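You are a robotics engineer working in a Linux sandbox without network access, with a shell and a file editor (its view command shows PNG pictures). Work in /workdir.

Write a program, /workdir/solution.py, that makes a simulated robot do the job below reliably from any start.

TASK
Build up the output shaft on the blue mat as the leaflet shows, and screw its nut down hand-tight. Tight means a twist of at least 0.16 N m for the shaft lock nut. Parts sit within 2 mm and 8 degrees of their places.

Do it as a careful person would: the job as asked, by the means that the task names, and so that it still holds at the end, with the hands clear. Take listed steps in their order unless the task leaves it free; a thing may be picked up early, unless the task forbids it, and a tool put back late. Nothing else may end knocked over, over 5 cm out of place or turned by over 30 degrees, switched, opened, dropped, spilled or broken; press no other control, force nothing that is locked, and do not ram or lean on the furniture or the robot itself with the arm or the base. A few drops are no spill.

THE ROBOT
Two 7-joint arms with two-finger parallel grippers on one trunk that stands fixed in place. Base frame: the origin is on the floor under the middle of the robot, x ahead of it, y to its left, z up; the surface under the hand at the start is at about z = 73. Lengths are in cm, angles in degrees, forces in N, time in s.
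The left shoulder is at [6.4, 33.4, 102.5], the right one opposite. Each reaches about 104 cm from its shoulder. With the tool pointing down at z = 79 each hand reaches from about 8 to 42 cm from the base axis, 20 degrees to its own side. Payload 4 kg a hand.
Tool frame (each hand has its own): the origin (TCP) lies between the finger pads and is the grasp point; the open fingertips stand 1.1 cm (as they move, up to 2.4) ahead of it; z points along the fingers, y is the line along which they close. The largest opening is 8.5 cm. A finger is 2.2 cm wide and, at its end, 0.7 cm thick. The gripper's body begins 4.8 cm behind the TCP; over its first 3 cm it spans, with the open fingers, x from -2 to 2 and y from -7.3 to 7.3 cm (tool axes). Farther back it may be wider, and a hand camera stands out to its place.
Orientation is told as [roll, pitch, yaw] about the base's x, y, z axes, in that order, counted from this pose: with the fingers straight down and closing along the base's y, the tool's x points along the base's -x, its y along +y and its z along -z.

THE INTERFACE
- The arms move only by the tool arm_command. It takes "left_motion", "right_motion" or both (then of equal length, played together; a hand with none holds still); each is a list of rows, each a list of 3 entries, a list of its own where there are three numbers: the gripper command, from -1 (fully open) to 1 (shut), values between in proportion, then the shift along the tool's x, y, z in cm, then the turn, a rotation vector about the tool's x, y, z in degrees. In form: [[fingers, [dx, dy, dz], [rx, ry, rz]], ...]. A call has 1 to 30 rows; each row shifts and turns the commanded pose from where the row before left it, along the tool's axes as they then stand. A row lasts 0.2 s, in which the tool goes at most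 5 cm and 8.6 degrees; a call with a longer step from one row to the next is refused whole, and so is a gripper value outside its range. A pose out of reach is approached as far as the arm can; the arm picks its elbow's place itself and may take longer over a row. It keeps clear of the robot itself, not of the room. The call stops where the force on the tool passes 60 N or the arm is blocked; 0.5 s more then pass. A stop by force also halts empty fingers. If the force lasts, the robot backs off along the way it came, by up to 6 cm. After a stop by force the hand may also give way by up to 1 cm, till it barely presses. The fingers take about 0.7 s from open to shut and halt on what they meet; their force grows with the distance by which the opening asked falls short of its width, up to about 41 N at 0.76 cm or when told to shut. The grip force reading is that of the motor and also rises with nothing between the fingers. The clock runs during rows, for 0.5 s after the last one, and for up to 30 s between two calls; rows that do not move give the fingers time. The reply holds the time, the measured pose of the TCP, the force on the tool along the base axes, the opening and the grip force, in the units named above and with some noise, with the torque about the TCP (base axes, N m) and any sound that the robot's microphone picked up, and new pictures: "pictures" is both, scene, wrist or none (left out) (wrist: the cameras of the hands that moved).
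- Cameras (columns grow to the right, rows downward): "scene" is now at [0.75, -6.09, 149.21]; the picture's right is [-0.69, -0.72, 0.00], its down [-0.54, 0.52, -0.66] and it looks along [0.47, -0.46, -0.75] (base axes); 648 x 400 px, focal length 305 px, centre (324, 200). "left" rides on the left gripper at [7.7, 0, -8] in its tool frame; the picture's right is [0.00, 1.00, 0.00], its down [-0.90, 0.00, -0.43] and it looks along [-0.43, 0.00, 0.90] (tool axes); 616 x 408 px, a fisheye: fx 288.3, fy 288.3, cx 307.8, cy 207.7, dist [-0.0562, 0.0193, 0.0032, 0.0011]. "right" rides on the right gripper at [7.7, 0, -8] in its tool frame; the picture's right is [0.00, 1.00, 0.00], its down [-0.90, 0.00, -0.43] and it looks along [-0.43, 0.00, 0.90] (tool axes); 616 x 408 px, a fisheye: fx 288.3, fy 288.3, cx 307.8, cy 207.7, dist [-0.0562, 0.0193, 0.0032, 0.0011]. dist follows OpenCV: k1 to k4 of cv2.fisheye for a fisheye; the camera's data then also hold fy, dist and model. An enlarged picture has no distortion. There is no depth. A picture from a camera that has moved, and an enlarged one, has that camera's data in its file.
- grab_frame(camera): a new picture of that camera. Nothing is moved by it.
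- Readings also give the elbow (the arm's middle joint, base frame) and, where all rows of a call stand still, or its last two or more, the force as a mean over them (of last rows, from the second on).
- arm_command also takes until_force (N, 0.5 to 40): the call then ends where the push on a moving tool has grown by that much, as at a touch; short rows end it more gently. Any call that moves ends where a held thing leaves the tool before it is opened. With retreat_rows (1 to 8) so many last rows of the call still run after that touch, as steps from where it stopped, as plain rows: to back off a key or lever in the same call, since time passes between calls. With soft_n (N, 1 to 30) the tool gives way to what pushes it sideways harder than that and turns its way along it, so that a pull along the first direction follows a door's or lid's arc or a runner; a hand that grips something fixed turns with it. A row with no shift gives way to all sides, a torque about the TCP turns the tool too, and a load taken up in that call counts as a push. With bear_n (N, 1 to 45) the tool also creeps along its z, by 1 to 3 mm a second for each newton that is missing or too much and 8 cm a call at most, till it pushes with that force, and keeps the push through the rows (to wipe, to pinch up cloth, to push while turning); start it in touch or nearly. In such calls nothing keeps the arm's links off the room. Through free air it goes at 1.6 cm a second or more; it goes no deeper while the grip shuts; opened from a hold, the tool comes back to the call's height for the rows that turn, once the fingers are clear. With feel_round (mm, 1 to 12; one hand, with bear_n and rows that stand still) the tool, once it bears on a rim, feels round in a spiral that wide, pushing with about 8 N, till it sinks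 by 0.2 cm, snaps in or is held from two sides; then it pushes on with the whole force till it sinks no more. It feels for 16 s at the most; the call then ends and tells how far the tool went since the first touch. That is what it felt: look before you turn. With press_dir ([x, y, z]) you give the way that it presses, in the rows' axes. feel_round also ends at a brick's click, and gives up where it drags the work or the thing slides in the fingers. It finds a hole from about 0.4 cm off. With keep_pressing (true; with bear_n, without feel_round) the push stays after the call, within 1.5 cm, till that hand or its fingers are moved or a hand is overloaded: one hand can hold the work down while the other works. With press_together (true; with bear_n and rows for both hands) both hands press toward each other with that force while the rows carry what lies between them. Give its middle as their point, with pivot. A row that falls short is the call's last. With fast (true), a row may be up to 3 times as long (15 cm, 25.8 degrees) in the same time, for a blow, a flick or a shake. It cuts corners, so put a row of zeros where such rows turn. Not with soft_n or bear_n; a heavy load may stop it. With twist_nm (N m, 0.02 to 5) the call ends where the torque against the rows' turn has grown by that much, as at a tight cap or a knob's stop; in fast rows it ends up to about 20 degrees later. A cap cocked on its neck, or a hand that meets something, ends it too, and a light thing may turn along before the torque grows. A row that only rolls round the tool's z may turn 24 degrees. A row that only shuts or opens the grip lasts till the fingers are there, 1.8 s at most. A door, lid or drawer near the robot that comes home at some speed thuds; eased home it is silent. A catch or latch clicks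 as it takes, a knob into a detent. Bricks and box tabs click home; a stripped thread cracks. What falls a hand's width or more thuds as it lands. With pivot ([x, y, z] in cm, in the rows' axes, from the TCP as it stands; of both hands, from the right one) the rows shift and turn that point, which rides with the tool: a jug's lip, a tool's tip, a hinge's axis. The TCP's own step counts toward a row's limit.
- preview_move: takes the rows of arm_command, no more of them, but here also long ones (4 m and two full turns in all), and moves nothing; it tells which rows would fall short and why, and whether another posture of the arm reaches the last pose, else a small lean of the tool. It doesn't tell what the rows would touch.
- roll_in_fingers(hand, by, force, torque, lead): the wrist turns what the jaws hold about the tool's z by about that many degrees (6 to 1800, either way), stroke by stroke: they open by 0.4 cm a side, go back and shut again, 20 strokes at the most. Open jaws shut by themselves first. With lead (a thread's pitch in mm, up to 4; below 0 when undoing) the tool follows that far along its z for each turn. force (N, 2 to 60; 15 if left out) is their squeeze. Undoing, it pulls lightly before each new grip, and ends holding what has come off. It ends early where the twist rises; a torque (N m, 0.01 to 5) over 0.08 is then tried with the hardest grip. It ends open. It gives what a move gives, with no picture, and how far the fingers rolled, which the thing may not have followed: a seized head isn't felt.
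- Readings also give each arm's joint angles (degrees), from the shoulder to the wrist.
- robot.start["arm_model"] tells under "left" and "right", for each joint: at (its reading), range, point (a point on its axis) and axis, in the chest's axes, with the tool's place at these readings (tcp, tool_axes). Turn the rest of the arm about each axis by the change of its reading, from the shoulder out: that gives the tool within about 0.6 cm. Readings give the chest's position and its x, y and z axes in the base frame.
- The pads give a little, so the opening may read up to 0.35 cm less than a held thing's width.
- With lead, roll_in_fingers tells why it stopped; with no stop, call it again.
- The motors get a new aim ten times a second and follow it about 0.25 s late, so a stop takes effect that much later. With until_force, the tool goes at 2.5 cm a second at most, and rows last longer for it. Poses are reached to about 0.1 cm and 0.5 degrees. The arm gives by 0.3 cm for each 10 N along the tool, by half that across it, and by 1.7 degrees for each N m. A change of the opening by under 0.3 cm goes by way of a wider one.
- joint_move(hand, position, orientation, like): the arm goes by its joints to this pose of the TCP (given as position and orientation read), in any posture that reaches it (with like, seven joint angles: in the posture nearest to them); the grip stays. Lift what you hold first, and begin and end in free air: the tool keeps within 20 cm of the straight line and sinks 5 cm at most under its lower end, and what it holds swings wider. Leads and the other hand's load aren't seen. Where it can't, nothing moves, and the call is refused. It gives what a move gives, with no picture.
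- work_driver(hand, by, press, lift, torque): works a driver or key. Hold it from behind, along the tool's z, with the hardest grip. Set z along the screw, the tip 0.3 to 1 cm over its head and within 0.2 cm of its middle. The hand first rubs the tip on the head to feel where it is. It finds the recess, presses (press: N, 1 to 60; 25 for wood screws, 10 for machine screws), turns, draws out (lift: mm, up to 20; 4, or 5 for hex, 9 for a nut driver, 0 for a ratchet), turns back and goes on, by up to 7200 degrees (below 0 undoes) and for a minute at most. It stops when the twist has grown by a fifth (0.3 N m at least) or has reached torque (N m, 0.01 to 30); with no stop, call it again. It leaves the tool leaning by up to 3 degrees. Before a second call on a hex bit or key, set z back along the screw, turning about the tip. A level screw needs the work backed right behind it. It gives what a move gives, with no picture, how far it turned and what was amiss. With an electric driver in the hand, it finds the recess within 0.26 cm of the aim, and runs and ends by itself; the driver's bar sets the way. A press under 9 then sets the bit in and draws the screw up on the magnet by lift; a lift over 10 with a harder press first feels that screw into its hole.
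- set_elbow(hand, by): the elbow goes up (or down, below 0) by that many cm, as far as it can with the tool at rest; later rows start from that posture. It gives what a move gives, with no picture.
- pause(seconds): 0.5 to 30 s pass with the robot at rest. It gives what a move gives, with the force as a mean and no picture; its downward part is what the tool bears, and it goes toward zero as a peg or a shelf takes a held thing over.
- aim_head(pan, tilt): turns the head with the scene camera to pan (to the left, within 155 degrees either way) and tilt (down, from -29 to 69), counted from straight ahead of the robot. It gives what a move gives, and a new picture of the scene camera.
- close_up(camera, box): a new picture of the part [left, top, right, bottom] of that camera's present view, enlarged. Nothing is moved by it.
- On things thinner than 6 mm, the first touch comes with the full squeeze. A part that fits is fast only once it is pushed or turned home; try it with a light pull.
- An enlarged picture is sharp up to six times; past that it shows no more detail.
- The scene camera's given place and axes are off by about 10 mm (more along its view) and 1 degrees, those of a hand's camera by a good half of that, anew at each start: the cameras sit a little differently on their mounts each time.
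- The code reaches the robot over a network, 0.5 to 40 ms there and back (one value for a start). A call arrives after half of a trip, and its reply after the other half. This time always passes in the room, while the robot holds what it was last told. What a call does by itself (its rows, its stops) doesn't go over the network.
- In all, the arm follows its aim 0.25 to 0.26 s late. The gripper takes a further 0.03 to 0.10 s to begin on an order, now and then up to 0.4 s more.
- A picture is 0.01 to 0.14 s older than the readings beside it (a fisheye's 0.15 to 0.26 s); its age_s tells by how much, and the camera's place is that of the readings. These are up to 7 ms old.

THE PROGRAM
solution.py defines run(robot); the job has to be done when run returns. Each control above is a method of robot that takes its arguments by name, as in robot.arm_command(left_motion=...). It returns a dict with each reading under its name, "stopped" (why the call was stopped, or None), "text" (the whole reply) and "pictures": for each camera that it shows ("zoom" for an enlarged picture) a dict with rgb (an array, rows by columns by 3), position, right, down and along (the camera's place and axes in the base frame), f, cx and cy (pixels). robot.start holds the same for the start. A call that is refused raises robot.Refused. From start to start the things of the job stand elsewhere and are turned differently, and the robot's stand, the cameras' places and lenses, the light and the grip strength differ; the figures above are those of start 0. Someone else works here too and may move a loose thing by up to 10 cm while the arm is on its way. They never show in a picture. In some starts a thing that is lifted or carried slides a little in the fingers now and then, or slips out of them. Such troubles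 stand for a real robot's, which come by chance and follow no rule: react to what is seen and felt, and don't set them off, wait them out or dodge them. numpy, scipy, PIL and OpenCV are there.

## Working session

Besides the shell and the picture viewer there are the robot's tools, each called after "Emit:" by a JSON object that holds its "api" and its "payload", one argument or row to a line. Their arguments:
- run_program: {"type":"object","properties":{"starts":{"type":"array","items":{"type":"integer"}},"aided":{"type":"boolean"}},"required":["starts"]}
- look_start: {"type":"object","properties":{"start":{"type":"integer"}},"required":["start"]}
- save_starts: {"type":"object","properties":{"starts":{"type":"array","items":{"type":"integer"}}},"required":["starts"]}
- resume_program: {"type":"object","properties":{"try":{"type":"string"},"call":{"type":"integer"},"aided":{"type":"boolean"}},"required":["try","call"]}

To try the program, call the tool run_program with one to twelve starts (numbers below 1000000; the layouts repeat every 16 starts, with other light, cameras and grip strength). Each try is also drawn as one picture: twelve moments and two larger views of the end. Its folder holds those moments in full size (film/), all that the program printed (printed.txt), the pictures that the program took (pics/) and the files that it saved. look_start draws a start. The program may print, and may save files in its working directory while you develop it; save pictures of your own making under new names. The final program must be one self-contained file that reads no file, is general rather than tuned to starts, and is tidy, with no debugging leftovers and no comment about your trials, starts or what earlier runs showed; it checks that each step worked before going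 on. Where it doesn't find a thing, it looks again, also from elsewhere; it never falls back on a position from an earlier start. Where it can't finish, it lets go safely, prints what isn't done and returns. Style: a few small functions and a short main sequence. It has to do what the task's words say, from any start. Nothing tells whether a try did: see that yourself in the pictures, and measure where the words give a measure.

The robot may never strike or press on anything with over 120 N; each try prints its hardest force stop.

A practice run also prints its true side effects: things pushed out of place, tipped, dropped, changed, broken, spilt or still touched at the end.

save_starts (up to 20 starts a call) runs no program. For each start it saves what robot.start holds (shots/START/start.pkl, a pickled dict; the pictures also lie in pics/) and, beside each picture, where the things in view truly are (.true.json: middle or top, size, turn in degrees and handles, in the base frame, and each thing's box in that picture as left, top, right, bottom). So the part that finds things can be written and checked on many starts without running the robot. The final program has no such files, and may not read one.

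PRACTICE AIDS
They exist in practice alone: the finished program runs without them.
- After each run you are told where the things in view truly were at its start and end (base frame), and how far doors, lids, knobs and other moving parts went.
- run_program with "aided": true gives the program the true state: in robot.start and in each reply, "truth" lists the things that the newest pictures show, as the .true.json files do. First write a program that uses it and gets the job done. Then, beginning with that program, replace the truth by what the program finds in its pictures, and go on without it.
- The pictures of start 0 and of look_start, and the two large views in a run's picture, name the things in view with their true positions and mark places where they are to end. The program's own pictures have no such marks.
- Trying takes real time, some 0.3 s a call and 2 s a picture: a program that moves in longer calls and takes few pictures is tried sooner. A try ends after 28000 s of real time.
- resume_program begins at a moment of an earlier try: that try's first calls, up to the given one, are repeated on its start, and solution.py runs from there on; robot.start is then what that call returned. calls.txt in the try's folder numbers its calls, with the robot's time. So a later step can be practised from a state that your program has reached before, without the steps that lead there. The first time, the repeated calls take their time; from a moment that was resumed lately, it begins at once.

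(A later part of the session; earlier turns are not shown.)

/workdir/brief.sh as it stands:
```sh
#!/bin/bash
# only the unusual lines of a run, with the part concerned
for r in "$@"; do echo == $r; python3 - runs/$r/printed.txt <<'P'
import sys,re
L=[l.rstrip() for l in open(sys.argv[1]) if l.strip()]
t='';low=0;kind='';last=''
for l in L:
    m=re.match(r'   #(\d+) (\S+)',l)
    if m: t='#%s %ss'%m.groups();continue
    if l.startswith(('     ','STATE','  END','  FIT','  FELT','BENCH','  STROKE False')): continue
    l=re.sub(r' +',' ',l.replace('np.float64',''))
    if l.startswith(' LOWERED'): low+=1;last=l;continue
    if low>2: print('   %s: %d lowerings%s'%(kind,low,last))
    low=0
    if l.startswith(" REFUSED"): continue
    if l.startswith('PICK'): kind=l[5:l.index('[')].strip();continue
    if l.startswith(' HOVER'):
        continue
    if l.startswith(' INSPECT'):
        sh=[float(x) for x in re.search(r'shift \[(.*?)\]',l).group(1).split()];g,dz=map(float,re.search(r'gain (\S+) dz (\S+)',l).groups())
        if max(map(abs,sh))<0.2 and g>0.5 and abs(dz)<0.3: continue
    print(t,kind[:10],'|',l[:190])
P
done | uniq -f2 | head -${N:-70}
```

View /workdir/runs/036_start18/film.png

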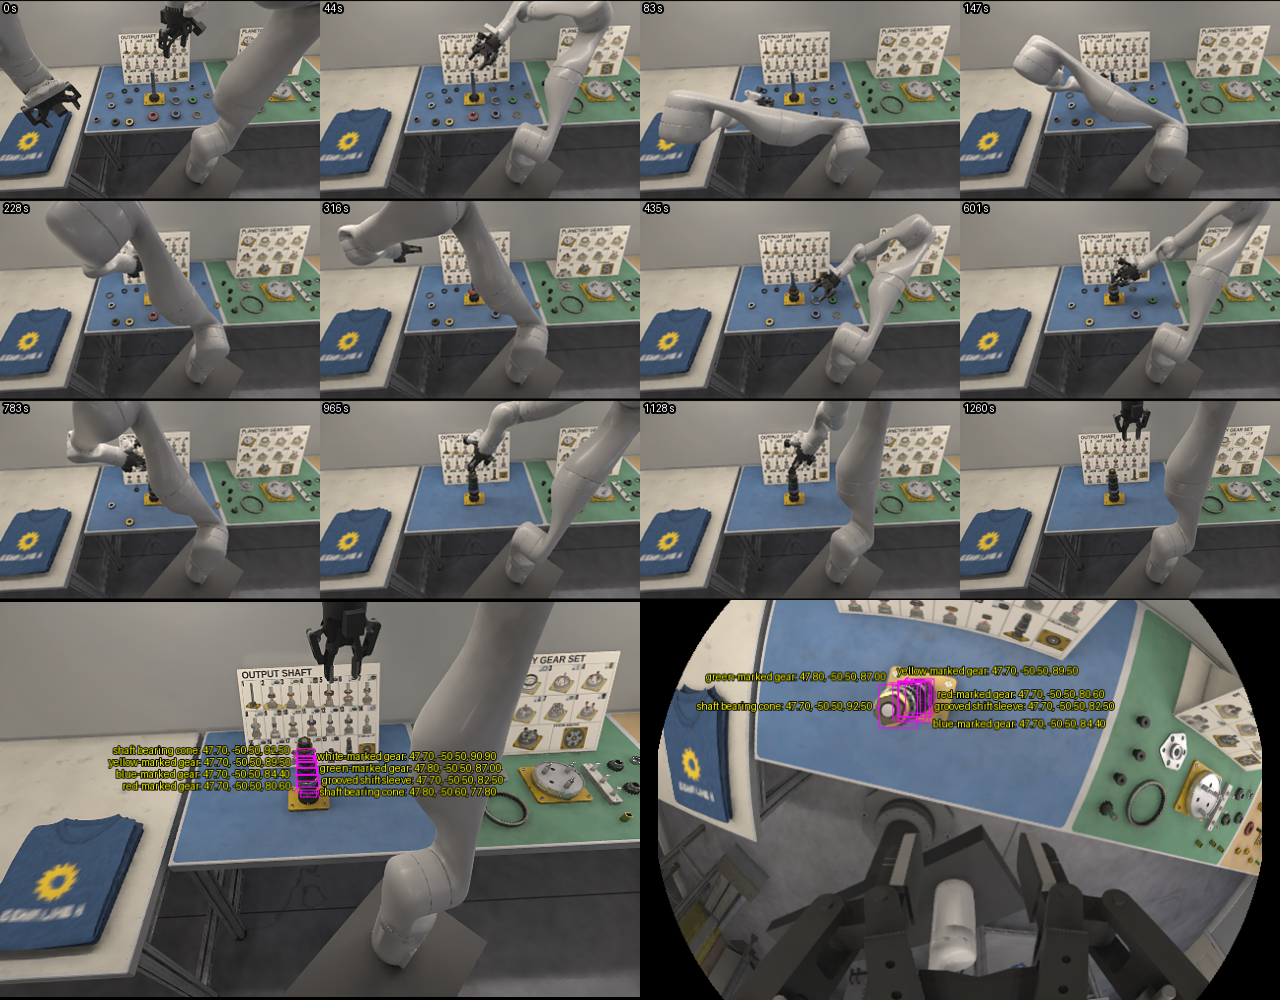

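Emit:
{"api": "run_program", "payload": {
  "starts": [20,22,23,24,25,26,27,28]
}}

```text
start 20: the program ran to its end; ended at 1403 s after 842 calls; force stops 0; side effects: none; picture: runs/037_start20/film.png
truly, at the start (base frame, cm): shaft bearing cone middle [61.8, -33.9, 73.8], turned -165.0 degrees; bronze thrust ring middle [26.9, -70.5, 73.4], turned -136.0 degrees; needle cage middle [59.2, -24.2, 74.1], turned 38.0 degrees; red-marked gear middle [54.5, -40.5, 74.1], turned 140.0 degrees; brass synchro ring middle [25.7, -57.9, 73.4], turned 8.0 degrees; dark synchro hub middle [53.1, -28.2, 73.8], turned 148.0 degrees; grooved shift sleeve middle [38.2, -57.6, 73.8], turned 115.0 degrees; needle cage middle [36.6, -73.4, 74.1], turned -153.0 degrees; brass synchro ring middle [78.2, -42.7, 73.4], turned -177.0 degrees; blue-marked gear middle [32.3, -48.8, 74.1], turned 16.0 degrees; wide black distance ring middle [70.5, -38.8, 73.4], turned 56.0 degrees; green-marked gear middle [31.9, -64.4, 73.7], turned -29.0 degrees; bright distance collar middle [40.5, -85.1, 73.5], turned 137.0 degrees; yellow-marked gear middle [47.2, -33.4, 73.7], turned -38.0 degrees; white-marked gear middle [67.2, -26.1, 73.7], turned 20.0 degrees; shaft bearing cone middle [44.5, -63.8, 73.8], turned 97.0 degrees
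truly, at the end (base frame, cm): shaft bearing cone middle [47.7, -50.5, 92.5], turned -69.0 degrees; bronze thrust ring middle [47.7, -50.5, 93.7], turned -82.0 degrees; needle cage middle [47.8, -50.5, 80.6], turned 6.0 degrees; red-marked gear middle [47.8, -50.5, 80.6], turned 126.0 degrees; brass synchro ring middle [47.7, -50.5, 81.3], turned 2.0 degrees; dark synchro hub middle [47.8, -50.5, 82.5], turned 104.0 degrees; grooved shift sleeve middle [47.8, -50.5, 82.5], turned 125.0 degrees; needle cage middle [47.8, -50.6, 84.4], turned -130.0 degrees; brass synchro ring middle [47.8, -50.5, 83.7], turned -175.0 degrees; blue-marked gear middle [47.7, -50.6, 84.4], turned 41.0 degrees; wide black distance ring middle [47.8, -50.5, 85.9], turned 1.0 degrees; green-marked gear middle [47.7, -50.5, 87.0], turned -14.0 degrees; yellow-marked gear middle [47.7, -50.5, 89.5], turned -74.0 degrees; white-marked gear middle [47.8, -50.5, 90.9], turned -16.0 degrees; shaft bearing cone middle [47.7, -50.6, 77.8], turned 117.0 degrees; bronze thrust ring middle [47.8, -50.5, 79.1], turned -13.0 degrees
42, 41, 6]  
   #835 1393.7 arm_cr {'twist_nm': 0.15} p [47.08, -50.71, 97.0] F [0.3, 1.0, 0.7] T [-0.01, -0.03, -0.01] gap 3.0 q [-94, 42, -87, 114, 42, 40, 5] stopped in row 2 (right hand): the torque grew by the amount asked; the commanded pose is now the measured one 
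   #836 1394.4 arm_cr  p [47.08, -50.71, 97.0] F [0.5, -1.4, -0.6] T [-0.03, -0.04, 0.88] gap 3.0 q [-94, 42, -86, 115, 42, 40, 5]  
  STROKE True z 21.20 twist 0.85 foot [ 0.01 -0.03 21.15]
   #838 1397.0 arm_cr  p [47.04, -50.67, 97.1] F [-0.5, -0.2, 1.0] T [0.01, -0.01, -0.05] gap 4.52 q [-94, 41, -86, 115, 42, 39, 4]  
   #839 1398.0 arm_cr  p [47.1, -50.82, 106.01] F [0.2, -0.2, 0.2] T [0.02, 0.0, 0.0] gap 4.52 q [-98, 38, -97, 104, 34, 54, 8]  
   #840 1403.0 jointr  p [40.0, -55.0, 114.98] F [0.2, -0.6, -0.3] T [0.01, 0.01, 0.0] gap 4.52 q [-33, 13, 0, 73, 0, 94, 3]  
The shaft is built up and its nut is tight.

start 22: the program ran to its end; ended at 1062 s after 625 calls; force stops 0; side effects: none; picture: runs/037_start22/film.png
truly, at the start (base frame, cm): shaft bearing cone middle [67.7, 19.2, 73.8], turned -141.0 degrees; bronze thrust ring middle [70.7, -33.3, 73.4], turned -78.0 degrees; needle cage middle [54.9, 28.5, 74.1], turned 60.0 degrees; red-marked gear middle [68.4, 10.6, 74.1], turned -164.0 degrees; brass synchro ring middle [61.8, -25.8, 73.4], turned 45.0 degrees; dark synchro hub middle [58.5, 21.6, 73.8], turned -142.0 degrees; grooved shift sleeve middle [66.5, -13.3, 73.8], turned 151.0 degrees; needle cage middle [78.1, -25.6, 74.1], turned -101.0 degrees; brass synchro ring middle [73.6, 26.9, 73.4], turned -102.0 degrees; blue-marked gear middle [56.2, -11.9, 74.1], turned 28.0 degrees; wide black distance ring middle [74.9, 20.3, 73.4], turned 94.0 degrees; green-marked gear middle [69.9, -24.7, 73.7], turned 16.0 degrees; bright distance collar middle [79.2, -35.0, 73.5], turned 164.0 degrees; yellow-marked gear middle [59.2, 9.0, 73.7], turned 32.0 degrees; white-marked gear middle [66.3, 27.6, 73.7], turned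 52.0 degrees; shaft bearing cone middle [76.4, -16.2, 73.8], turned 148.0 degrees
truly, at the end (base frame, cm): shaft bearing cone middle [69.5, -2.0, 92.5], turned -176.0 degrees; needle cage middle [69.5, -2.0, 84.4], turned 36.0 degrees; red-marked gear middle [69.6, -2.0, 80.6], turned 176.0 degrees; brass synchro ring middle [69.6, -2.0, 81.3], turned 78.0 degrees; dark synchro hub middle [69.5, -2.0, 82.5], turned 150.0 degrees; grooved shift sleeve middle [69.5, -1.9, 82.5], turned 156.0 degrees; brass synchro ring middle [69.5, -2.0, 83.7], turned -127.0 degrees; blue-marked gear middle [69.5, -2.1, 84.4], turned 48.0 degrees; wide black distance ring middle [69.5, -2.0, 85.9], turned 67.0 degrees; green-marked gear middle [69.5, -2.0, 87.0], turned 31.0 degrees; bright distance collar middle [69.5, -2.0, 88.3], turned -171.0 degrees; yellow-marked gear middle [69.5, -2.0, 89.5], turned -30.0 degrees; white-marked gear middle [69.5, -2.0, 90.9], turned 29.0 degrees; shaft bearing cone middle [69.5, -2.0, 77.8], turned 169.0 degrees; bronze thrust ring middle [69.5, -2.0, 93.7], turned 30.0 degrees; shaft lock nut middle [69.5, -2.0, 94.9], turned 85.0 degrees
, 67, -63]  
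   #618 1053.2 arm_cl  p [68.71, -2.34, 97.07] F [0.2, -0.2, 0.2] T [-0.02, 0.02, 0.27] gap 3.01 q [49, 52, 23, 49, 9, 66, -63]  
   #619 1053.9 arm_cl  p [68.72, -2.33, 97.07] F [0.4, -0.8, -0.6] T [0.01, -0.12, 0.34] gap 3.01 q [48, 52, 22, 49, 9, 66, -62]  
   #620 1054.6 arm_cl  p [68.72, -2.33, 97.07] F [1.7, -2.5, 1.2] T [0.01, -0.07, 0.54] gap 3.01 q [49, 52, 22, 49, 9, 66, -63]  
  STROKE True z 21.24 twist 0.59 foot [-0.04 -0.05 21.24]
   #622 1057.2 arm_cl  p [68.73, -2.22, 97.05] F [0.6, -0.9, -0.7] T [-0.01, -0.02, -0.01] gap 4.51 q [49, 51, 22, 50, 9, 65, -61]  
   #623 1058.3 arm_cl  p [68.6, -2.21, 106.2] F [0.2, -0.1, -0.3] T [0.01, 0.01, -0.01] gap 4.51 q [46, 50, 22, 35, 8, 80, -57]  
   #624 1062.5 jointl  p [40.0, 54.99, 115.01] F [0.1, 0.1, -0.2] T [-0.03, -0.03, -0.01] gap 4.51 q [-32, 12, 2, 73, 0, 94, 4]  
The shaft is built up and its nut is tight.

start 23: the program ran to its end; ended at 1027 s after 601 calls; force stops 0; side effects: none; picture: runs/037_start23/film.png
truly, at the start (base frame, cm): shaft bearing cone middle [60.8, 11.2, 73.8], turned -140.0 degrees; bronze thrust ring middle [69.4, -37.2, 73.4], turned -89.0 degrees; needle cage middle [59.8, 22.7, 74.1], turned 51.0 degrees; red-marked gear middle [58.0, 0.1, 74.1], turned 162.0 degrees; brass synchro ring middle [60.3, -22.2, 73.4], turned 34.0 degrees; dark synchro hub middle [69.9, 10.6, 73.8], turned -169.0 degrees; grooved shift sleeve middle [68.2, -13.4, 73.8], turned 157.0 degrees; needle cage middle [83.8, -22.7, 74.1], turned -128.0 degrees; brass synchro ring middle [76.9, 29.1, 73.4], turned -123.0 degrees; blue-marked gear middle [57.8, -11.8, 74.1], turned 27.0 degrees; wide black distance ring middle [77.6, 18.3, 73.4], turned 68.0 degrees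; green-marked gear middle [69.2, -22.8, 73.7], turned 33.0 degrees; bright distance collar middle [76.4, -28.3, 73.5], turned -179.0 degrees; yellow-marked gear middle [53.7, 11.6, 73.7], turned 3.0 degrees; white-marked gear middle [67.0, 28.0, 73.7], turned 61.0 degrees; shaft bearing cone middle [76.5, -14.0, 73.8], turned 110.0 degrees
truly, at the end (base frame, cm): shaft bearing cone middle [69.5, -2.0, 77.8], turned -159.0 degrees; bronze thrust ring middle [69.5, -2.0, 93.7], turned -34.0 degrees; red-marked gear middle [69.5, -2.0, 80.6], turned 167.0 degrees; brass synchro ring middle [69.6, -2.0, 81.3], turned 49.0 degrees; dark synchro hub middle [69.5, -2.0, 82.5], turned 150.0 degrees; grooved shift sleeve middle [69.6, -2.0, 82.5], turned 161.0 degrees; needle cage middle [69.5, -2.0, 84.4], turned -98.0 degrees; brass synchro ring middle [69.6, -2.0, 83.7], turned -158.0 degrees; blue-marked gear middle [69.6, -2.0, 84.4], turned 42.0 degrees; wide black distance ring middle [69.5, -2.0, 85.9], turned 48.0 degrees; green-marked gear middle [69.5, -2.0, 87.0], turned 90.0 degrees; bright distance collar middle [69.5, -2.0, 88.3], turned -153.0 degrees; yellow-marked gear middle [69.5, -2.0, 89.5], turned -29.0 degrees; white-marked gear middle [69.5, -2.0, 90.9], turned 90.0 degrees; shaft bearing cone middle [69.5, -2.0, 92.5], turned 124.0 degrees; shaft lock nut middle [69.5, -2.0, 94.9], turned 85.0 degrees
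23, 48, 9, 67, -63]  
   #595 1017.5 arm_cl  p [69.0, -2.23, 97.03] F [0.7, -1.6, 1.5] T [0.08, 0.0, 0.24] gap 3.04 q [48, 52, 23, 48, 9, 66, -63]  
   #596 1018.3 arm_cl  p [68.99, -2.22, 97.03] F [0.6, -1.0, 1.4] T [0.0, 0.0, 0.25] gap 3.04 q [48, 52, 22, 49, 9, 66, -62]  
   #597 1019.1 arm_cl  p [68.99, -2.22, 97.03] F [2.1, -1.3, 0.5] T [0.02, -0.01, 0.44] gap 3.04 q [48, 52, 22, 49, 9, 66, -62]  
  STROKE True z 21.22 twist 0.40 foot [ 0.02 -0.04 21.26]
   #599 1021.7 arm_cl  p [68.96, -2.18, 97.03] F [0.5, -0.2, -0.1] T [0.01, -0.02, -0.02] gap 4.54 q [48, 51, 22, 50, 9, 65, -61]  
   #600 1022.9 arm_cl  p [69.0, -2.21, 105.84] F [0.6, -0.2, -0.1] T [0.03, 0.01, 0.02] gap 4.54 q [46, 51, 22, 34, 8, 80, -57]  
   #601 1027.2 jointl  p [40.01, 55.03, 115.04] F [-0.2, -0.7, -0.7] T [0.01, 0.0, 0.01] gap 4.54 q [-31, 12, 3, 73, 0, 94, 4]  
The shaft is built up and its nut is tight.

start 24: the program ran to its end; ended at 1038 s after 654 calls; force stops 0; side effects: none; picture: runs/037_start24/film.png
truly, at the start (base frame, cm): shaft bearing cone middle [66.0, 18.8, 73.8], turned -116.0 degrees; bronze thrust ring middle [69.2, -31.3, 73.4], turned -74.0 degrees; needle cage middle [53.7, 26.4, 74.1], turned 69.0 degrees; red-marked gear middle [58.6, 1.2, 74.1], turned -156.0 degrees; brass synchro ring middle [56.9, -22.8, 73.4], turned 56.0 degrees; dark synchro hub middle [58.3, 18.3, 73.8], turned -133.0 degrees; grooved shift sleeve middle [67.6, -15.9, 73.8], turned 166.0 degrees; needle cage middle [76.1, -26.9, 74.1], turned -132.0 degrees; brass synchro ring middle [75.0, 27.1, 73.4], turned -111.0 degrees; blue-marked gear middle [56.0, -12.3, 74.1], turned 49.0 degrees; wide black distance ring middle [73.2, 17.6, 73.4], turned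 96.0 degrees; green-marked gear middle [66.0, -24.3, 73.7], turned 3.0 degrees; bright distance collar middle [76.5, -35.2, 73.5], turned -159.0 degrees; yellow-marked gear middle [56.0, 9.4, 73.7], turned 2.0 degrees; white-marked gear middle [63.9, 27.9, 73.7], turned 98.0 degrees; shaft bearing cone middle [75.8, -14.1, 73.8], turned 154.0 degrees
truly, at the end (base frame, cm): shaft bearing cone middle [69.5, -2.0, 77.8], turned -136.0 degrees; bronze thrust ring middle [69.5, -2.0, 93.7], turned -30.0 degrees; red-marked gear middle [69.5, -1.9, 80.6], turned -162.0 degrees; brass synchro ring middle [69.5, -2.0, 81.3], turned 76.0 degrees; dark synchro hub middle [69.5, -2.0, 82.5], turned -150.0 degrees; grooved shift sleeve middle [69.5, -1.9, 82.5], turned -174.0 degrees; needle cage middle [69.5, -2.0, 84.4], turned -15.0 degrees; brass synchro ring middle [69.6, -2.0, 83.7], turned -146.0 degrees; blue-marked gear middle [69.6, -2.0, 84.4], turned 58.0 degrees; wide black distance ring middle [69.5, -2.0, 85.9], turned 80.0 degrees; green-marked gear middle [69.5, -2.0, 87.0], turned 30.0 degrees; bright distance collar middle [69.5, -2.0, 88.3], turned -123.0 degrees; yellow-marked gear middle [69.5, -2.0, 89.5], turned -29.0 degrees; white-marked gear middle [69.5, -2.0, 90.9], turned 29.0 degrees; shaft bearing cone middle [69.5, -2.0, 92.5], turned 159.0 degrees; shaft lock nut middle [69.5, -2.0, 94.9], turned 80.0 degrees
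 53, -6, 64, 62]  
   #648 1029.2 arm_cr  p [69.37, -2.75, 97.07] F [0.9, -0.3, 0.1] T [0.03, -0.01, 0.18] gap 3.0 q [4, 51, -26, 54, -6, 63, 62]  
   #649 1029.9 arm_cr  p [69.37, -2.75, 97.07] F [0.1, -0.7, 0.8] T [0.02, -0.01, 0.23] gap 3.0 q [4, 51, -26, 54, -6, 63, 62]  
   #650 1030.6 arm_cr  p [69.37, -2.75, 97.07] F [2.2, -0.8, 0.3] T [0.04, -0.01, 0.52] gap 3.0 q [4, 51, -26, 54, -6, 63, 62]  
  STROKE True z 21.22 twist 0.64 foot [ 0.08 -0.04 21.24]
   #652 1033.4 arm_cr  p [69.29, -2.75, 97.08] F [1.3, -0.2, -0.3] T [-0.02, -0.01, 0.03] gap 4.53 q [4, 50, -26, 55, -6, 62, 61]  
   #653 1034.3 arm_cr  p [69.22, -2.72, 106.05] F [-0.5, -0.3, -1.1] T [0.04, 0.02, 0.0] gap 4.53 q [6, 48, -25, 42, -6, 76, 57]  
   #654 1037.7 jointr  p [39.97, -55.02, 114.98] F [0.0, 0.2, 0.1] T [0.0, -0.02, 0.05] gap 4.53 q [-32, 12, 1, 73, 0, 94, 4]  
The shaft is built up and its nut is tight.

start 25: the program ran to its end; ended at 988 s after 594 calls; force stops 0; side effects: none; picture: runs/037_start25/film.png
truly, at the start (base frame, cm): shaft bearing cone middle [58.6, 10.5, 73.8], turned -128.0 degrees; bronze thrust ring middle [65.0, -35.4, 73.4], turned -86.0 degrees; needle cage middle [69.0, 28.5, 74.1], turned 104.0 degrees; red-marked gear middle [67.0, 11.1, 74.1], turned -179.0 degrees; brass synchro ring middle [57.6, -25.7, 73.4], turned 40.0 degrees; dark synchro hub middle [54.8, 19.5, 73.8], turned -156.0 degrees; grooved shift sleeve middle [67.2, -14.9, 73.8], turned 172.0 degrees; needle cage middle [76.0, -26.2, 74.1], turned -127.0 degrees; brass synchro ring middle [83.5, 26.6, 73.4], turned -101.0 degrees; blue-marked gear middle [57.0, -12.3, 74.1], turned 43.0 degrees; wide black distance ring middle [72.7, 23.0, 73.4], turned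 97.0 degrees; green-marked gear middle [69.2, -25.1, 73.7], turned 10.0 degrees; bright distance collar middle [71.2, -32.1, 73.5], turned 159.0 degrees; yellow-marked gear middle [54.5, 1.6, 73.7], turned 4.0 degrees; white-marked gear middle [65.3, 22.2, 73.7], turned 93.0 degrees; shaft bearing cone middle [74.7, -14.5, 73.8], turned 167.0 degrees
truly, at the end (base frame, cm): shaft bearing cone middle [69.5, -2.0, 77.8], turned -148.0 degrees; bronze thrust ring middle [69.5, -2.0, 93.7], turned -48.0 degrees; needle cage middle [69.5, -2.0, 84.4], turned 66.0 degrees; red-marked gear middle [69.5, -2.1, 80.6], turned 161.0 degrees; brass synchro ring middle [69.5, -2.0, 81.3], turned 65.0 degrees; dark synchro hub middle [69.5, -2.0, 82.5], turned -150.0 degrees; grooved shift sleeve middle [69.5, -2.1, 82.5], turned -167.0 degrees; brass synchro ring middle [69.5, -2.0, 83.7], turned -134.0 degrees; blue-marked gear middle [69.6, -2.1, 84.4], turned 63.0 degrees; wide black distance ring middle [69.5, -2.0, 85.9], turned 72.0 degrees; green-marked gear middle [69.5, -2.0, 87.0], turned 32.0 degrees; bright distance collar middle [69.5, -2.0, 88.3], turned -171.0 degrees; yellow-marked gear middle [69.5, -2.0, 89.5], turned -30.0 degrees; white-marked gear middle [69.5, -2.0, 90.9], turned 90.0 degrees; shaft bearing cone middle [69.5, -2.0, 92.5], turned -178.0 degrees; shaft lock nut middle [69.5, -2.0, 94.9], turned 85.0 degrees
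53, 23, 46, 8, 69, -63]  
   #589 979.8 arm_cl {'twist_nm': 0.15} p [68.9, -2.25, 97.09] F [-0.8, 2.0, -0.5] T [-0.03, 0.03, -0.21] gap 3.01 q [48, 53, 23, 47, 8, 68, -63] stopped in row 2 (left hand): the torque grew by the amount asked; the commanded pose is now the measured one 
   #590 980.6 arm_cl  p [68.9, -2.24, 97.09] F [0.7, -1.8, -0.4] T [-0.07, -0.03, 0.49] gap 3.01 q [48, 52, 23, 48, 8, 67, -62]  
  STROKE True z 21.25 twist 0.65 foot [ 0.02 -0.03 21.24]
   #592 983.2 arm_cl  p [68.89, -2.23, 97.09] F [0.4, 0.0, -0.6] T [0.0, 0.03, 0.02] gap 4.56 q [48, 52, 23, 49, 9, 66, -62]  
   #593 984.1 arm_cl  p [68.96, -2.41, 105.82] F [0.2, 0.5, -0.8] T [0.05, -0.01, 0.02] gap 4.56 q [46, 51, 22, 33, 8, 81, -57]  
   #594 988.3 jointl  p [39.98, 55.02, 115.01] F [0.6, -0.5, 0.9] T [0.03, 0.0, -0.02] gap 4.56 q [-31, 12, 3, 73, 0, 94, 4]  
The shaft is built up and its nut is tight.

start 26: the program ran to its end; ended at 989 s after 598 calls; force stops 0; side effects: none; picture: runs/037_start26/film.png
truly, at the start (base frame, cm): shaft bearing cone middle [64.4, 20.8, 73.8], turned -108.0 degrees; bronze thrust ring middle [69.5, -30.5, 73.4], turned -95.0 degrees; needle cage middle [54.0, 31.4, 74.1], turned 70.0 degrees; red-marked gear middle [57.8, 0.9, 74.1], turned 164.0 degrees; brass synchro ring middle [57.9, -21.1, 73.4], turned 28.0 degrees; dark synchro hub middle [56.7, 19.5, 73.8], turned -162.0 degrees; grooved shift sleeve middle [67.7, -13.7, 73.8], turned 160.0 degrees; needle cage middle [76.4, -25.8, 74.1], turned -91.0 degrees; brass synchro ring middle [76.0, 27.8, 73.4], turned -159.0 degrees; blue-marked gear middle [58.2, -8.3, 74.1], turned 28.0 degrees; wide black distance ring middle [71.7, 17.1, 73.4], turned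 122.0 degrees; green-marked gear middle [67.3, -22.6, 73.7], turned 18.0 degrees; bright distance collar middle [78.9, -35.2, 73.5], turned -150.0 degrees; yellow-marked gear middle [66.0, 9.0, 73.7], turned 22.0 degrees; white-marked gear middle [68.3, 28.5, 73.7], turned 67.0 degrees; shaft bearing cone middle [76.1, -15.5, 73.8], turned 143.0 degrees
truly, at the end (base frame, cm): shaft bearing cone middle [69.5, -2.0, 77.8], turned -139.0 degrees; bronze thrust ring middle [69.5, -2.0, 93.7], turned -60.0 degrees; needle cage middle [69.5, -2.0, 84.4], turned 45.0 degrees; red-marked gear middle [69.5, -2.0, 80.6], turned 165.0 degrees; brass synchro ring middle [69.4, -2.0, 81.3], turned 63.0 degrees; dark synchro hub middle [69.5, -2.0, 82.5], turned 151.0 degrees; grooved shift sleeve middle [69.5, -2.0, 82.5], turned 166.0 degrees; brass synchro ring middle [69.5, -2.0, 83.7], turned 171.0 degrees; blue-marked gear middle [69.6, -2.0, 84.4], turned 38.0 degrees; wide black distance ring middle [69.5, -2.0, 85.9], turned 102.0 degrees; green-marked gear middle [69.5, -2.0, 87.0], turned 29.0 degrees; bright distance collar middle [69.5, -2.0, 88.3], turned -113.0 degrees; yellow-marked gear middle [69.5, -2.0, 89.5], turned 30.0 degrees; white-marked gear middle [69.5, -2.0, 90.9], turned 30.0 degrees; shaft bearing cone middle [69.5, -2.0, 92.5], turned 154.0 degrees; shaft lock nut middle [69.5, -2.0, 94.9], turned 85.0 degrees
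48, 52, 23, 48, 8, 67, -62]  
   #592 980.1 arm_cl  p [69.05, -2.18, 97.12] F [-0.6, 3.0, 1.6] T [-0.01, 0.01, 0.34] gap 3.05 q [48, 52, 23, 48, 8, 66, -62]  
   #593 980.8 arm_cl  p [69.05, -2.18, 97.12] F [0.2, 2.1, 0.1] T [-0.06, 0.0, 0.32] gap 3.05 q [48, 52, 22, 48, 8, 66, -61]  
   #594 981.5 arm_cl  p [69.05, -2.18, 97.12] F [0.0, 0.2, 0.3] T [-0.26, -0.04, 0.55] gap 3.05 q [48, 52, 22, 49, 8, 66, -61]  
  STROKE True z 21.21 twist 0.55 foot [-0.01 -0.01 21.22]
   #596 984.2 arm_cl  p [69.04, -2.16, 97.12] F [0.1, 0.4, 0.9] T [-0.02, -0.01, -0.03] gap 4.58 q [48, 51, 22, 50, 9, 65, -60]  
   #597 985.2 arm_cl  p [69.02, -2.16, 106.06] F [-0.7, 0.4, 0.7] T [0.0, 0.0, 0.0] gap 4.54 q [46, 50, 22, 35, 8, 79, -56]  
   #598 989.4 jointl  p [40.02, 54.94, 115.07] F [-0.1, 0.0, 0.4] T [0.02, 0.0, 0.03] gap 4.55 q [-32, 12, 2, 73, 0, 94, 3]  
The shaft is built up and its nut is tight.

start 27: the program ran to its end; ended at 965 s after 569 calls; force stops 0; side effects: none; picture: runs/037_start27/film.png
truly, at the start (base frame, cm): shaft bearing cone middle [50.6, -31.3, 73.8], turned 152.0 degrees; bronze thrust ring middle [23.6, -68.6, 73.4], turned -106.0 degrees; needle cage middle [63.7, -20.3, 74.1], turned 29.0 degrees; red-marked gear middle [56.2, -41.1, 74.1], turned 151.0 degrees; brass synchro ring middle [25.5, -54.4, 73.4], turned -32.0 degrees; dark synchro hub middle [54.4, -23.2, 73.8], turned 155.0 degrees; grooved shift sleeve middle [38.2, -57.6, 73.8], turned 115.0 degrees; needle cage middle [37.3, -70.4, 74.1], turned -165.0 degrees; brass synchro ring middle [72.9, -35.5, 73.4], turned 161.0 degrees; blue-marked gear middle [36.0, -45.8, 74.1], turned 3.0 degrees; wide black distance ring middle [65.9, -39.3, 73.4],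 turned 40.0 degrees; green-marked gear middle [29.6, -63.9, 73.7], turned -34.0 degrees; bright distance collar middle [30.4, -73.0, 73.5], turned 167.0 degrees; yellow-marked gear middle [41.5, -36.8, 73.7], turned -53.0 degrees; white-marked gear middle [61.2, -32.5, 73.7], turned 28.0 degrees; shaft bearing cone middle [43.4, -66.5, 73.8], turned 115.0 degrees
truly, at the end (base frame, cm): shaft bearing cone middle [47.7, -50.6, 77.8], turned 137.0 degrees; bronze thrust ring middle [47.8, -50.5, 93.7], turned -35.0 degrees; needle cage middle [47.7, -50.6, 80.6], turned -70.0 degrees; red-marked gear middle [47.7, -50.6, 80.6], turned 136.0 degrees; brass synchro ring middle [47.7, -50.6, 83.7], turned -48.0 degrees; dark synchro hub middle [47.8, -50.5, 82.5], turned 105.0 degrees; grooved shift sleeve middle [47.8, -50.5, 82.5], turned 125.0 degrees; needle cage middle [47.8, -50.5, 84.4], turned -137.0 degrees; brass synchro ring middle [47.7, -50.6, 81.3], turned 117.0 degrees; blue-marked gear middle [47.7, -50.5, 84.4], turned -23.0 degrees; wide black distance ring middle [47.7, -50.6, 85.9], turned 41.0 degrees; green-marked gear middle [47.8, -50.6, 87.0], turned -15.0 degrees; bright distance collar middle [47.8, -50.6, 88.3], turned -138.0 degrees; yellow-marked gear middle [47.8, -50.5, 89.5], turned -15.0 degrees; white-marked gear middle [47.7, -50.6, 90.9], turned -14.0 degrees; shaft bearing cone middle [47.8, -50.5, 92.5], turned 164.0 degrees
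 -6]  
   #564 955.3 arm_cr {'twist_nm': 0.15} p [47.11, -50.08, 97.16] F [-0.4, 1.0, -0.4] T [-0.05, 0.03, -0.13] gap 3.01 q [37, 11, 62, 124, -8, 22, -8] stopped in row 2 (right hand): the torque grew by the amount asked; the commanded pose is now the measured one 
   #565 956.1 arm_cr  p [47.11, -50.07, 97.16] F [0.3, -3.5, -0.6] T [0.0, -0.01, 0.63] gap 3.01 q [38, 12, 62, 124, -7, 22, -9]  
  STROKE True z 21.25 twist 0.61 foot [-0.06 -0.   21.31]
   #567 958.7 arm_cr  p [47.25, -50.05, 97.18] F [0.0, 0.2, 0.2] T [-0.03, 0.03, -0.01] gap 4.53 q [39, 12, 64, 123, -7, 22, -11]  
   #568 959.9 arm_cr  p [47.32, -50.06, 106.02] F [-0.3, -0.7, 0.2] T [-0.02, -0.02, -0.01] gap 4.53 q [62, -1, 78, 112, 18, 42, -32]  
   #569 964.8 jointr  p [40.01, -55.04, 115.01] F [-0.4, -0.5, -0.6] T [0.0, 0.01, -0.04] gap 4.53 q [-31, 12, 3, 73, 0, 94, 3]  
The shaft is built up and its nut is tight.

start 28: the program ran to its end; ended at 978 s after 574 calls; force stops 0; side effects: none; picture: runs/037_start28/film.png
truly, at the start (base frame, cm): shaft bearing cone middle [63.7, -35.9, 73.8], turned -179.0 degrees; bronze thrust ring middle [23.5, -75.3, 73.4], turned -158.0 degrees; needle cage middle [62.6, -19.5, 74.1], turned 36.0 degrees; red-marked gear middle [54.2, -40.5, 74.1], turned 150.0 degrees; brass synchro ring middle [22.2, -57.7, 73.4], turned -23.0 degrees; dark synchro hub middle [56.8, -26.8, 73.8], turned -161.0 degrees; grooved shift sleeve middle [36.4, -60.7, 73.8], turned 125.0 degrees; needle cage middle [44.5, -67.5, 74.1], turned -167.0 degrees; brass synchro ring middle [80.0, -41.6, 73.4], turned -155.0 degrees; blue-marked gear middle [32.3, -50.2, 74.1], turned -15.0 degrees; wide black distance ring middle [72.0, -46.6, 73.4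], turned 53.0 degrees; green-marked gear middle [29.4, -65.2, 73.7], turned -29.0 degrees; bright distance collar middle [37.9, -73.1, 73.5], turned 164.0 degrees; yellow-marked gear middle [47.5, -30.4, 73.7], turned -38.0 degrees; white-marked gear middle [65.9, -25.2, 73.7], turned 38.0 degrees; shaft bearing cone middle [50.1, -61.4, 73.8], turned 78.0 degrees
truly, at the end (base frame, cm): shaft bearing cone middle [47.7, -50.5, 77.8], turned 146.0 degrees; bronze thrust ring middle [47.8, -50.5, 79.1], turned -113.0 degrees; needle cage middle [47.7, -50.5, 80.6], turned -9.0 degrees; red-marked gear middle [47.8, -50.5, 80.6], turned 141.0 degrees; brass synchro ring middle [47.7, -50.5, 83.7], turned -34.0 degrees; dark synchro hub middle [47.7, -50.6, 82.5], turned 165.0 degrees; grooved shift sleeve middle [47.7, -50.6, 82.5], turned 125.0 degrees; needle cage middle [47.7, -50.5, 84.4], turned -155.0 degrees; brass synchro ring middle [47.8, -50.6, 81.3], turned 145.0 degrees; blue-marked gear middle [47.7, -50.5, 84.4], turned -37.0 degrees; wide black distance ring middle [47.8, -50.5, 85.9], turned 17.0 degrees; green-marked gear middle [47.8, -50.6, 87.0], turned -14.0 degrees; bright distance collar middle [47.8, -50.6, 88.3], turned -175.0 degrees; yellow-marked gear middle [47.7, -50.5, 89.5], turned -75.0 degrees; white-marked gear middle [47.7, -50.5, 90.9], turned -16.0 degrees; shaft bearing cone middle [47.8, -50.6, 92.5], turned 89.0 degrees
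 -8]  
   #568 968.2 arm_cr  p [47.23, -50.14, 97.01] F [-2.9, -2.7, 2.1] T [0.0, 0.06, 0.27] gap 3.04 q [36, 12, 61, 124, -7, 21, -9]  
   #569 968.9 arm_cr  p [47.23, -50.13, 97.01] F [-2.6, -1.0, 2.0] T [0.01, 0.03, 0.29] gap 3.04 q [37, 12, 61, 124, -7, 21, -10]  
   #570 969.6 arm_cr  p [47.23, -50.13, 97.01] F [-2.7, -2.9, 0.9] T [0.04, 0.01, 0.52] gap 3.04 q [37, 12, 61, 124, -6, 21, -10]  
  STROKE True z 21.21 twist 0.52 foot [-0.04 -0.01 21.24]
   #572 972.3 arm_cr  p [47.33, -50.06, 96.89] F [0.3, -0.2, 0.3] T [-0.01, -0.04, 0.0] gap 4.51 q [37, 13, 62, 123, -7, 22, -11]  
   #573 973.4 arm_cr  p [47.29, -50.01, 106.14] F [-0.7, -0.3, -0.4] T [0.01, 0.0, -0.02] gap 4.51 q [59, -2, 74, 112, 19, 42, -34]  
   #574 978.0 jointr  p [39.98, -54.96, 114.96] F [-0.1, -0.4, 0.0] T [0.01, -0.03, 0.01] gap 4.51 q [-32, 12, 1, 73, 0, 94, 3]  
The shaft is built up and its nut is tight.
```

```bash
cd /workdir; N=90 ./brief.sh 037_start{20,22,23,24,25,26,27,28} | grep -v 'SURVEY\|built up\|STROKE True' | cut -c1-170; grep -il "crack" runs/037*/printed.txt runs/036*/printed.txt; grep -B8 -A1 'STROKE True' runs/037_start20/printed.txt | cut -c1-150
```

```text
== 037_start20
#82 121.6s bearing co |  INSPECT [ 47.88 -50.51 96.77] shift [0. 0. 0.] phase 25.0 gain 0.68 dz -0.51 mid z 97.62 []
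#82 121.6s bearing co | the bearing cone sits badly in the fingers
#82 121.6s bearing co | FREE [ 62.98 -35.26 75.35] 75.0 [-27.94 40.79 -0. 68.88 -52.99 88.83 113.38]
#160 253.4s bronze thr | the right arm fell short of its aim (stopped in row 7 (right hand): the held thing left the tool; the commanded pose is now the measured one)
   red-marked gear: 15 lowerings LOWERED [ 0.15 -0.02 7.51]
#298 446.4s red-marked | the red-marked gear does not go down to its seat
#307 479.7s red-marked | FEEL red-marked gear 6.5 [0. 0. 6.48]
#347 533.7s brass sync | the right arm fell short of its aim (stopped (right hand): the held thing left the tool; the commanded pose is now the measured one)
#459 718.7s needle cag |  INSPECT [ 47.68 -50.57 96.84] shift [-0.13 -0.08 0. ] phase -25.0 gain 0.46 dz -0.13 mid z 97.94 []
#478 756.0s brass sync | the right arm fell short of its aim (stopped in row 18 (right hand): the held thing left the tool; the commanded pose is now the measured one)
#710 1118.1s lock nut |  INSPECT [ 47.83 -50.54 96.8 ] shift [ 0.02 -0.02 0. ] phase -14.2 gain 1.04 dz 0.45 mid z 97.45 []
== 037_start22
#150 249.5s brass sync | the right arm fell short of its aim (stopped in row 9 (right hand): the held thing left the tool; the commanded pose is now the measured one)
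#292 482.4s brass sync |  INSPECT [73.49 26.63 76.99] shift [-0.03 -0.21 0. ] phase -20.0 gain 1.30 dz 0.00 mid z 77.39 []
#336 560.0s black dist |  INSPECT [74.77 20.31 76.98] shift [0.06 0.03 0. ] phase 10.0 gain 0.98 dz -0.32 mid z 77.38 []
#341 567.1s black dist |  INSPECT [69.36 -2.19 96.84] shift [ 0. -0.11 0. ] phase -15.0 gain 0.67 dz -0.36 mid z 97.24 []
#491 797.2s lock nut |  INSPECT [77.54 10.67 77.02] shift [-0.1 -0.22 0. ] phase -21.6 gain 1.07 dz -0.00 mid z 77.67 []
== 037_start23
#464 755.6s lock nut |  INSPECT [76.85 8.66 77.04] shift [-0.1 -0.03 0. ] phase -14.3 gain 1.10 dz -0.32 mid z 77.69 []
== 037_start24
#174 277.4s dark synch | the right arm fell short of its aim (stopped in row 10 (right hand): the held thing left the tool; the commanded pose is now the measured one)
#248 381.3s needle cag | the right arm fell short of its aim (stopped in row 14 (right hand): the held thing left the tool; the commanded pose is now the measured one)
#274 413.5s needle cag |  INSPECT [ 74.88 -18. 76.98] shift [0. 0.08 0. ] phase 10.0 gain 0.47 dz -0.29 mid z 78.08 []
#455 689.0s white-mark |  INSPECT [63.96 28. 76.98] shift [ 0.11 -0.02 0. ] phase -22.7 gain 1.39 dz 0.31 mid z 77.68 []
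#519 778.5s lock nut |  INSPECT [71.76 9.88 76.87] shift [-0.05 -0.05 0. ] phase -5.2 gain 1.27 dz -0.43 mid z 77.52 []
#524 789.6s lock nut |  INSPECT [69.64 -2.1 96.7 ] shift [0.06 0. 0. ] phase -10.1 gain 0.88 dz -0.61 mid z 97.35 []
== 037_start25
#306 491.1s black dist |  INSPECT [72.83 23. 76.98] shift [-0.1 0. 0. ] phase -20.0 gain 0.80 dz 0.30 mid z 77.38 []
== 037_start26
#306 486.2s black dist |  INSPECT [71.82 17.03 76.97] shift [0.05 0.05 0. ] phase 0.0 gain 0.97 dz -0.34 mid z 77.37 []
#311 495.0s black dist |  INSPECT [69.6 -2.02 96.83] shift [ 0.02 -0.02 0. ] phase -20.0 gain 0.72 dz -0.34 mid z 97.23 []
#395 628.1s white-mark |  INSPECT [68.31 28.59 77.08] shift [ 0.03 -0.02 0. ] phase 7.4 gain 1.34 dz -0.30 mid z 77.78 []
#465 738.0s lock nut |  INSPECT [69.54 -2.18 96.81] shift [-0.05 -0.13 0. ] phase -5.4 gain 1.14 dz -0.34 mid z 97.46 []
== 037_start27
   blue-marked gear: 3 lowerings LOWERED [ 0. 0.02 10.29]
#418 683.2s bronze thr |  INSPECT [ 23.55 -68.59 77.01] shift [-0.22 -0.05 0. ] phase 10.0 gain 1.20 dz 0.06 mid z 77.41 []
#438 711.5s lock nut |  INSPECT [ 59.85 -47.65 76.93] shift [0. 0.02 0. ] phase -10.4 gain 1.05 dz -0.59 mid z 77.58 []
== 037_start28
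   blue-marked gear: 3 lowerings LOWERED [-0.08 -0. 10.32]
#291 462.5s black dist |  INSPECT [ 47.8 -50.53 96.85] shift [0.03 0.05 0. ] phase 25.0 gain 0.40 dz -0.39 mid z 97.25 []
   #830 1385.3 arm_cr  p [47.91, -49.89, 97.1] F [-4.2, -1.3, 1.5] T [-0.19, 0.06, 0.29] gap 2.97 q [-19, 29, -25, 94, 42, 75, -125]  
  STROKE False z 21.25 twist 0.31 foot [-0.07 -0.12 21.26]
   #831 1386.8 arm_cr  p [47.9, -49.88, 97.1] F [-0.1, 0.6, -0.4] T [0.01, -0.03, -0.03] gap 4.42 q [-19, 29, -25, 94, 42, 75, -125]  
   #832 1390.6 arm_cr  p [47.24, -50.6, 97.15] F [0.7, 0.0, 0.5] T [-0.03, 0.03, -0.01] gap 4.42 q [-94, 44, -88, 114, 44, 42, 5]  
   #833 1391.5 jointr  p [47.04, -50.67, 96.99] F [1.0, -0.2, -0.5] T [-0.01, 0.01, 0.02] gap 4.42 q [-94, 43, -87, 114, 42, 40, 6]  
   #834 1392.8 arm_cr  p [47.09, -50.72, 97.01] F [-0.7, -0.2, 1.5] T [-0.03, 0.0, 0.09] gap 3.0 q [-94, 43, -87, 114, 42, 41, 6]  
   #835 1393.7 arm_cr {'twist_nm': 0.15} p [47.08, -50.71, 97.0] F [0.3, 1.0, 0.7] T [-0.01, -0.03, -0.01] gap 3.0 q [-94, 42, -87, 114, 42, 40, 5] st
   #836 1394.4 arm_cr  p [47.08, -50.71, 97.0] F [0.5, -1.4, -0.6] T [-0.03, -0.04, 0.88] gap 3.0 q [-94, 42, -86, 115, 42, 40, 5]  
  STROKE True z 21.20 twist 0.85 foot [ 0.01 -0.03 21.15]
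   #838 1397.0 arm_cr  p [47.04, -50.67, 97.1] F [-0.5, -0.2, 1.0] T [0.01, -0.01, -0.05] gap 4.52 q [-94, 41, -86, 115, 42, 39, 4]  
```

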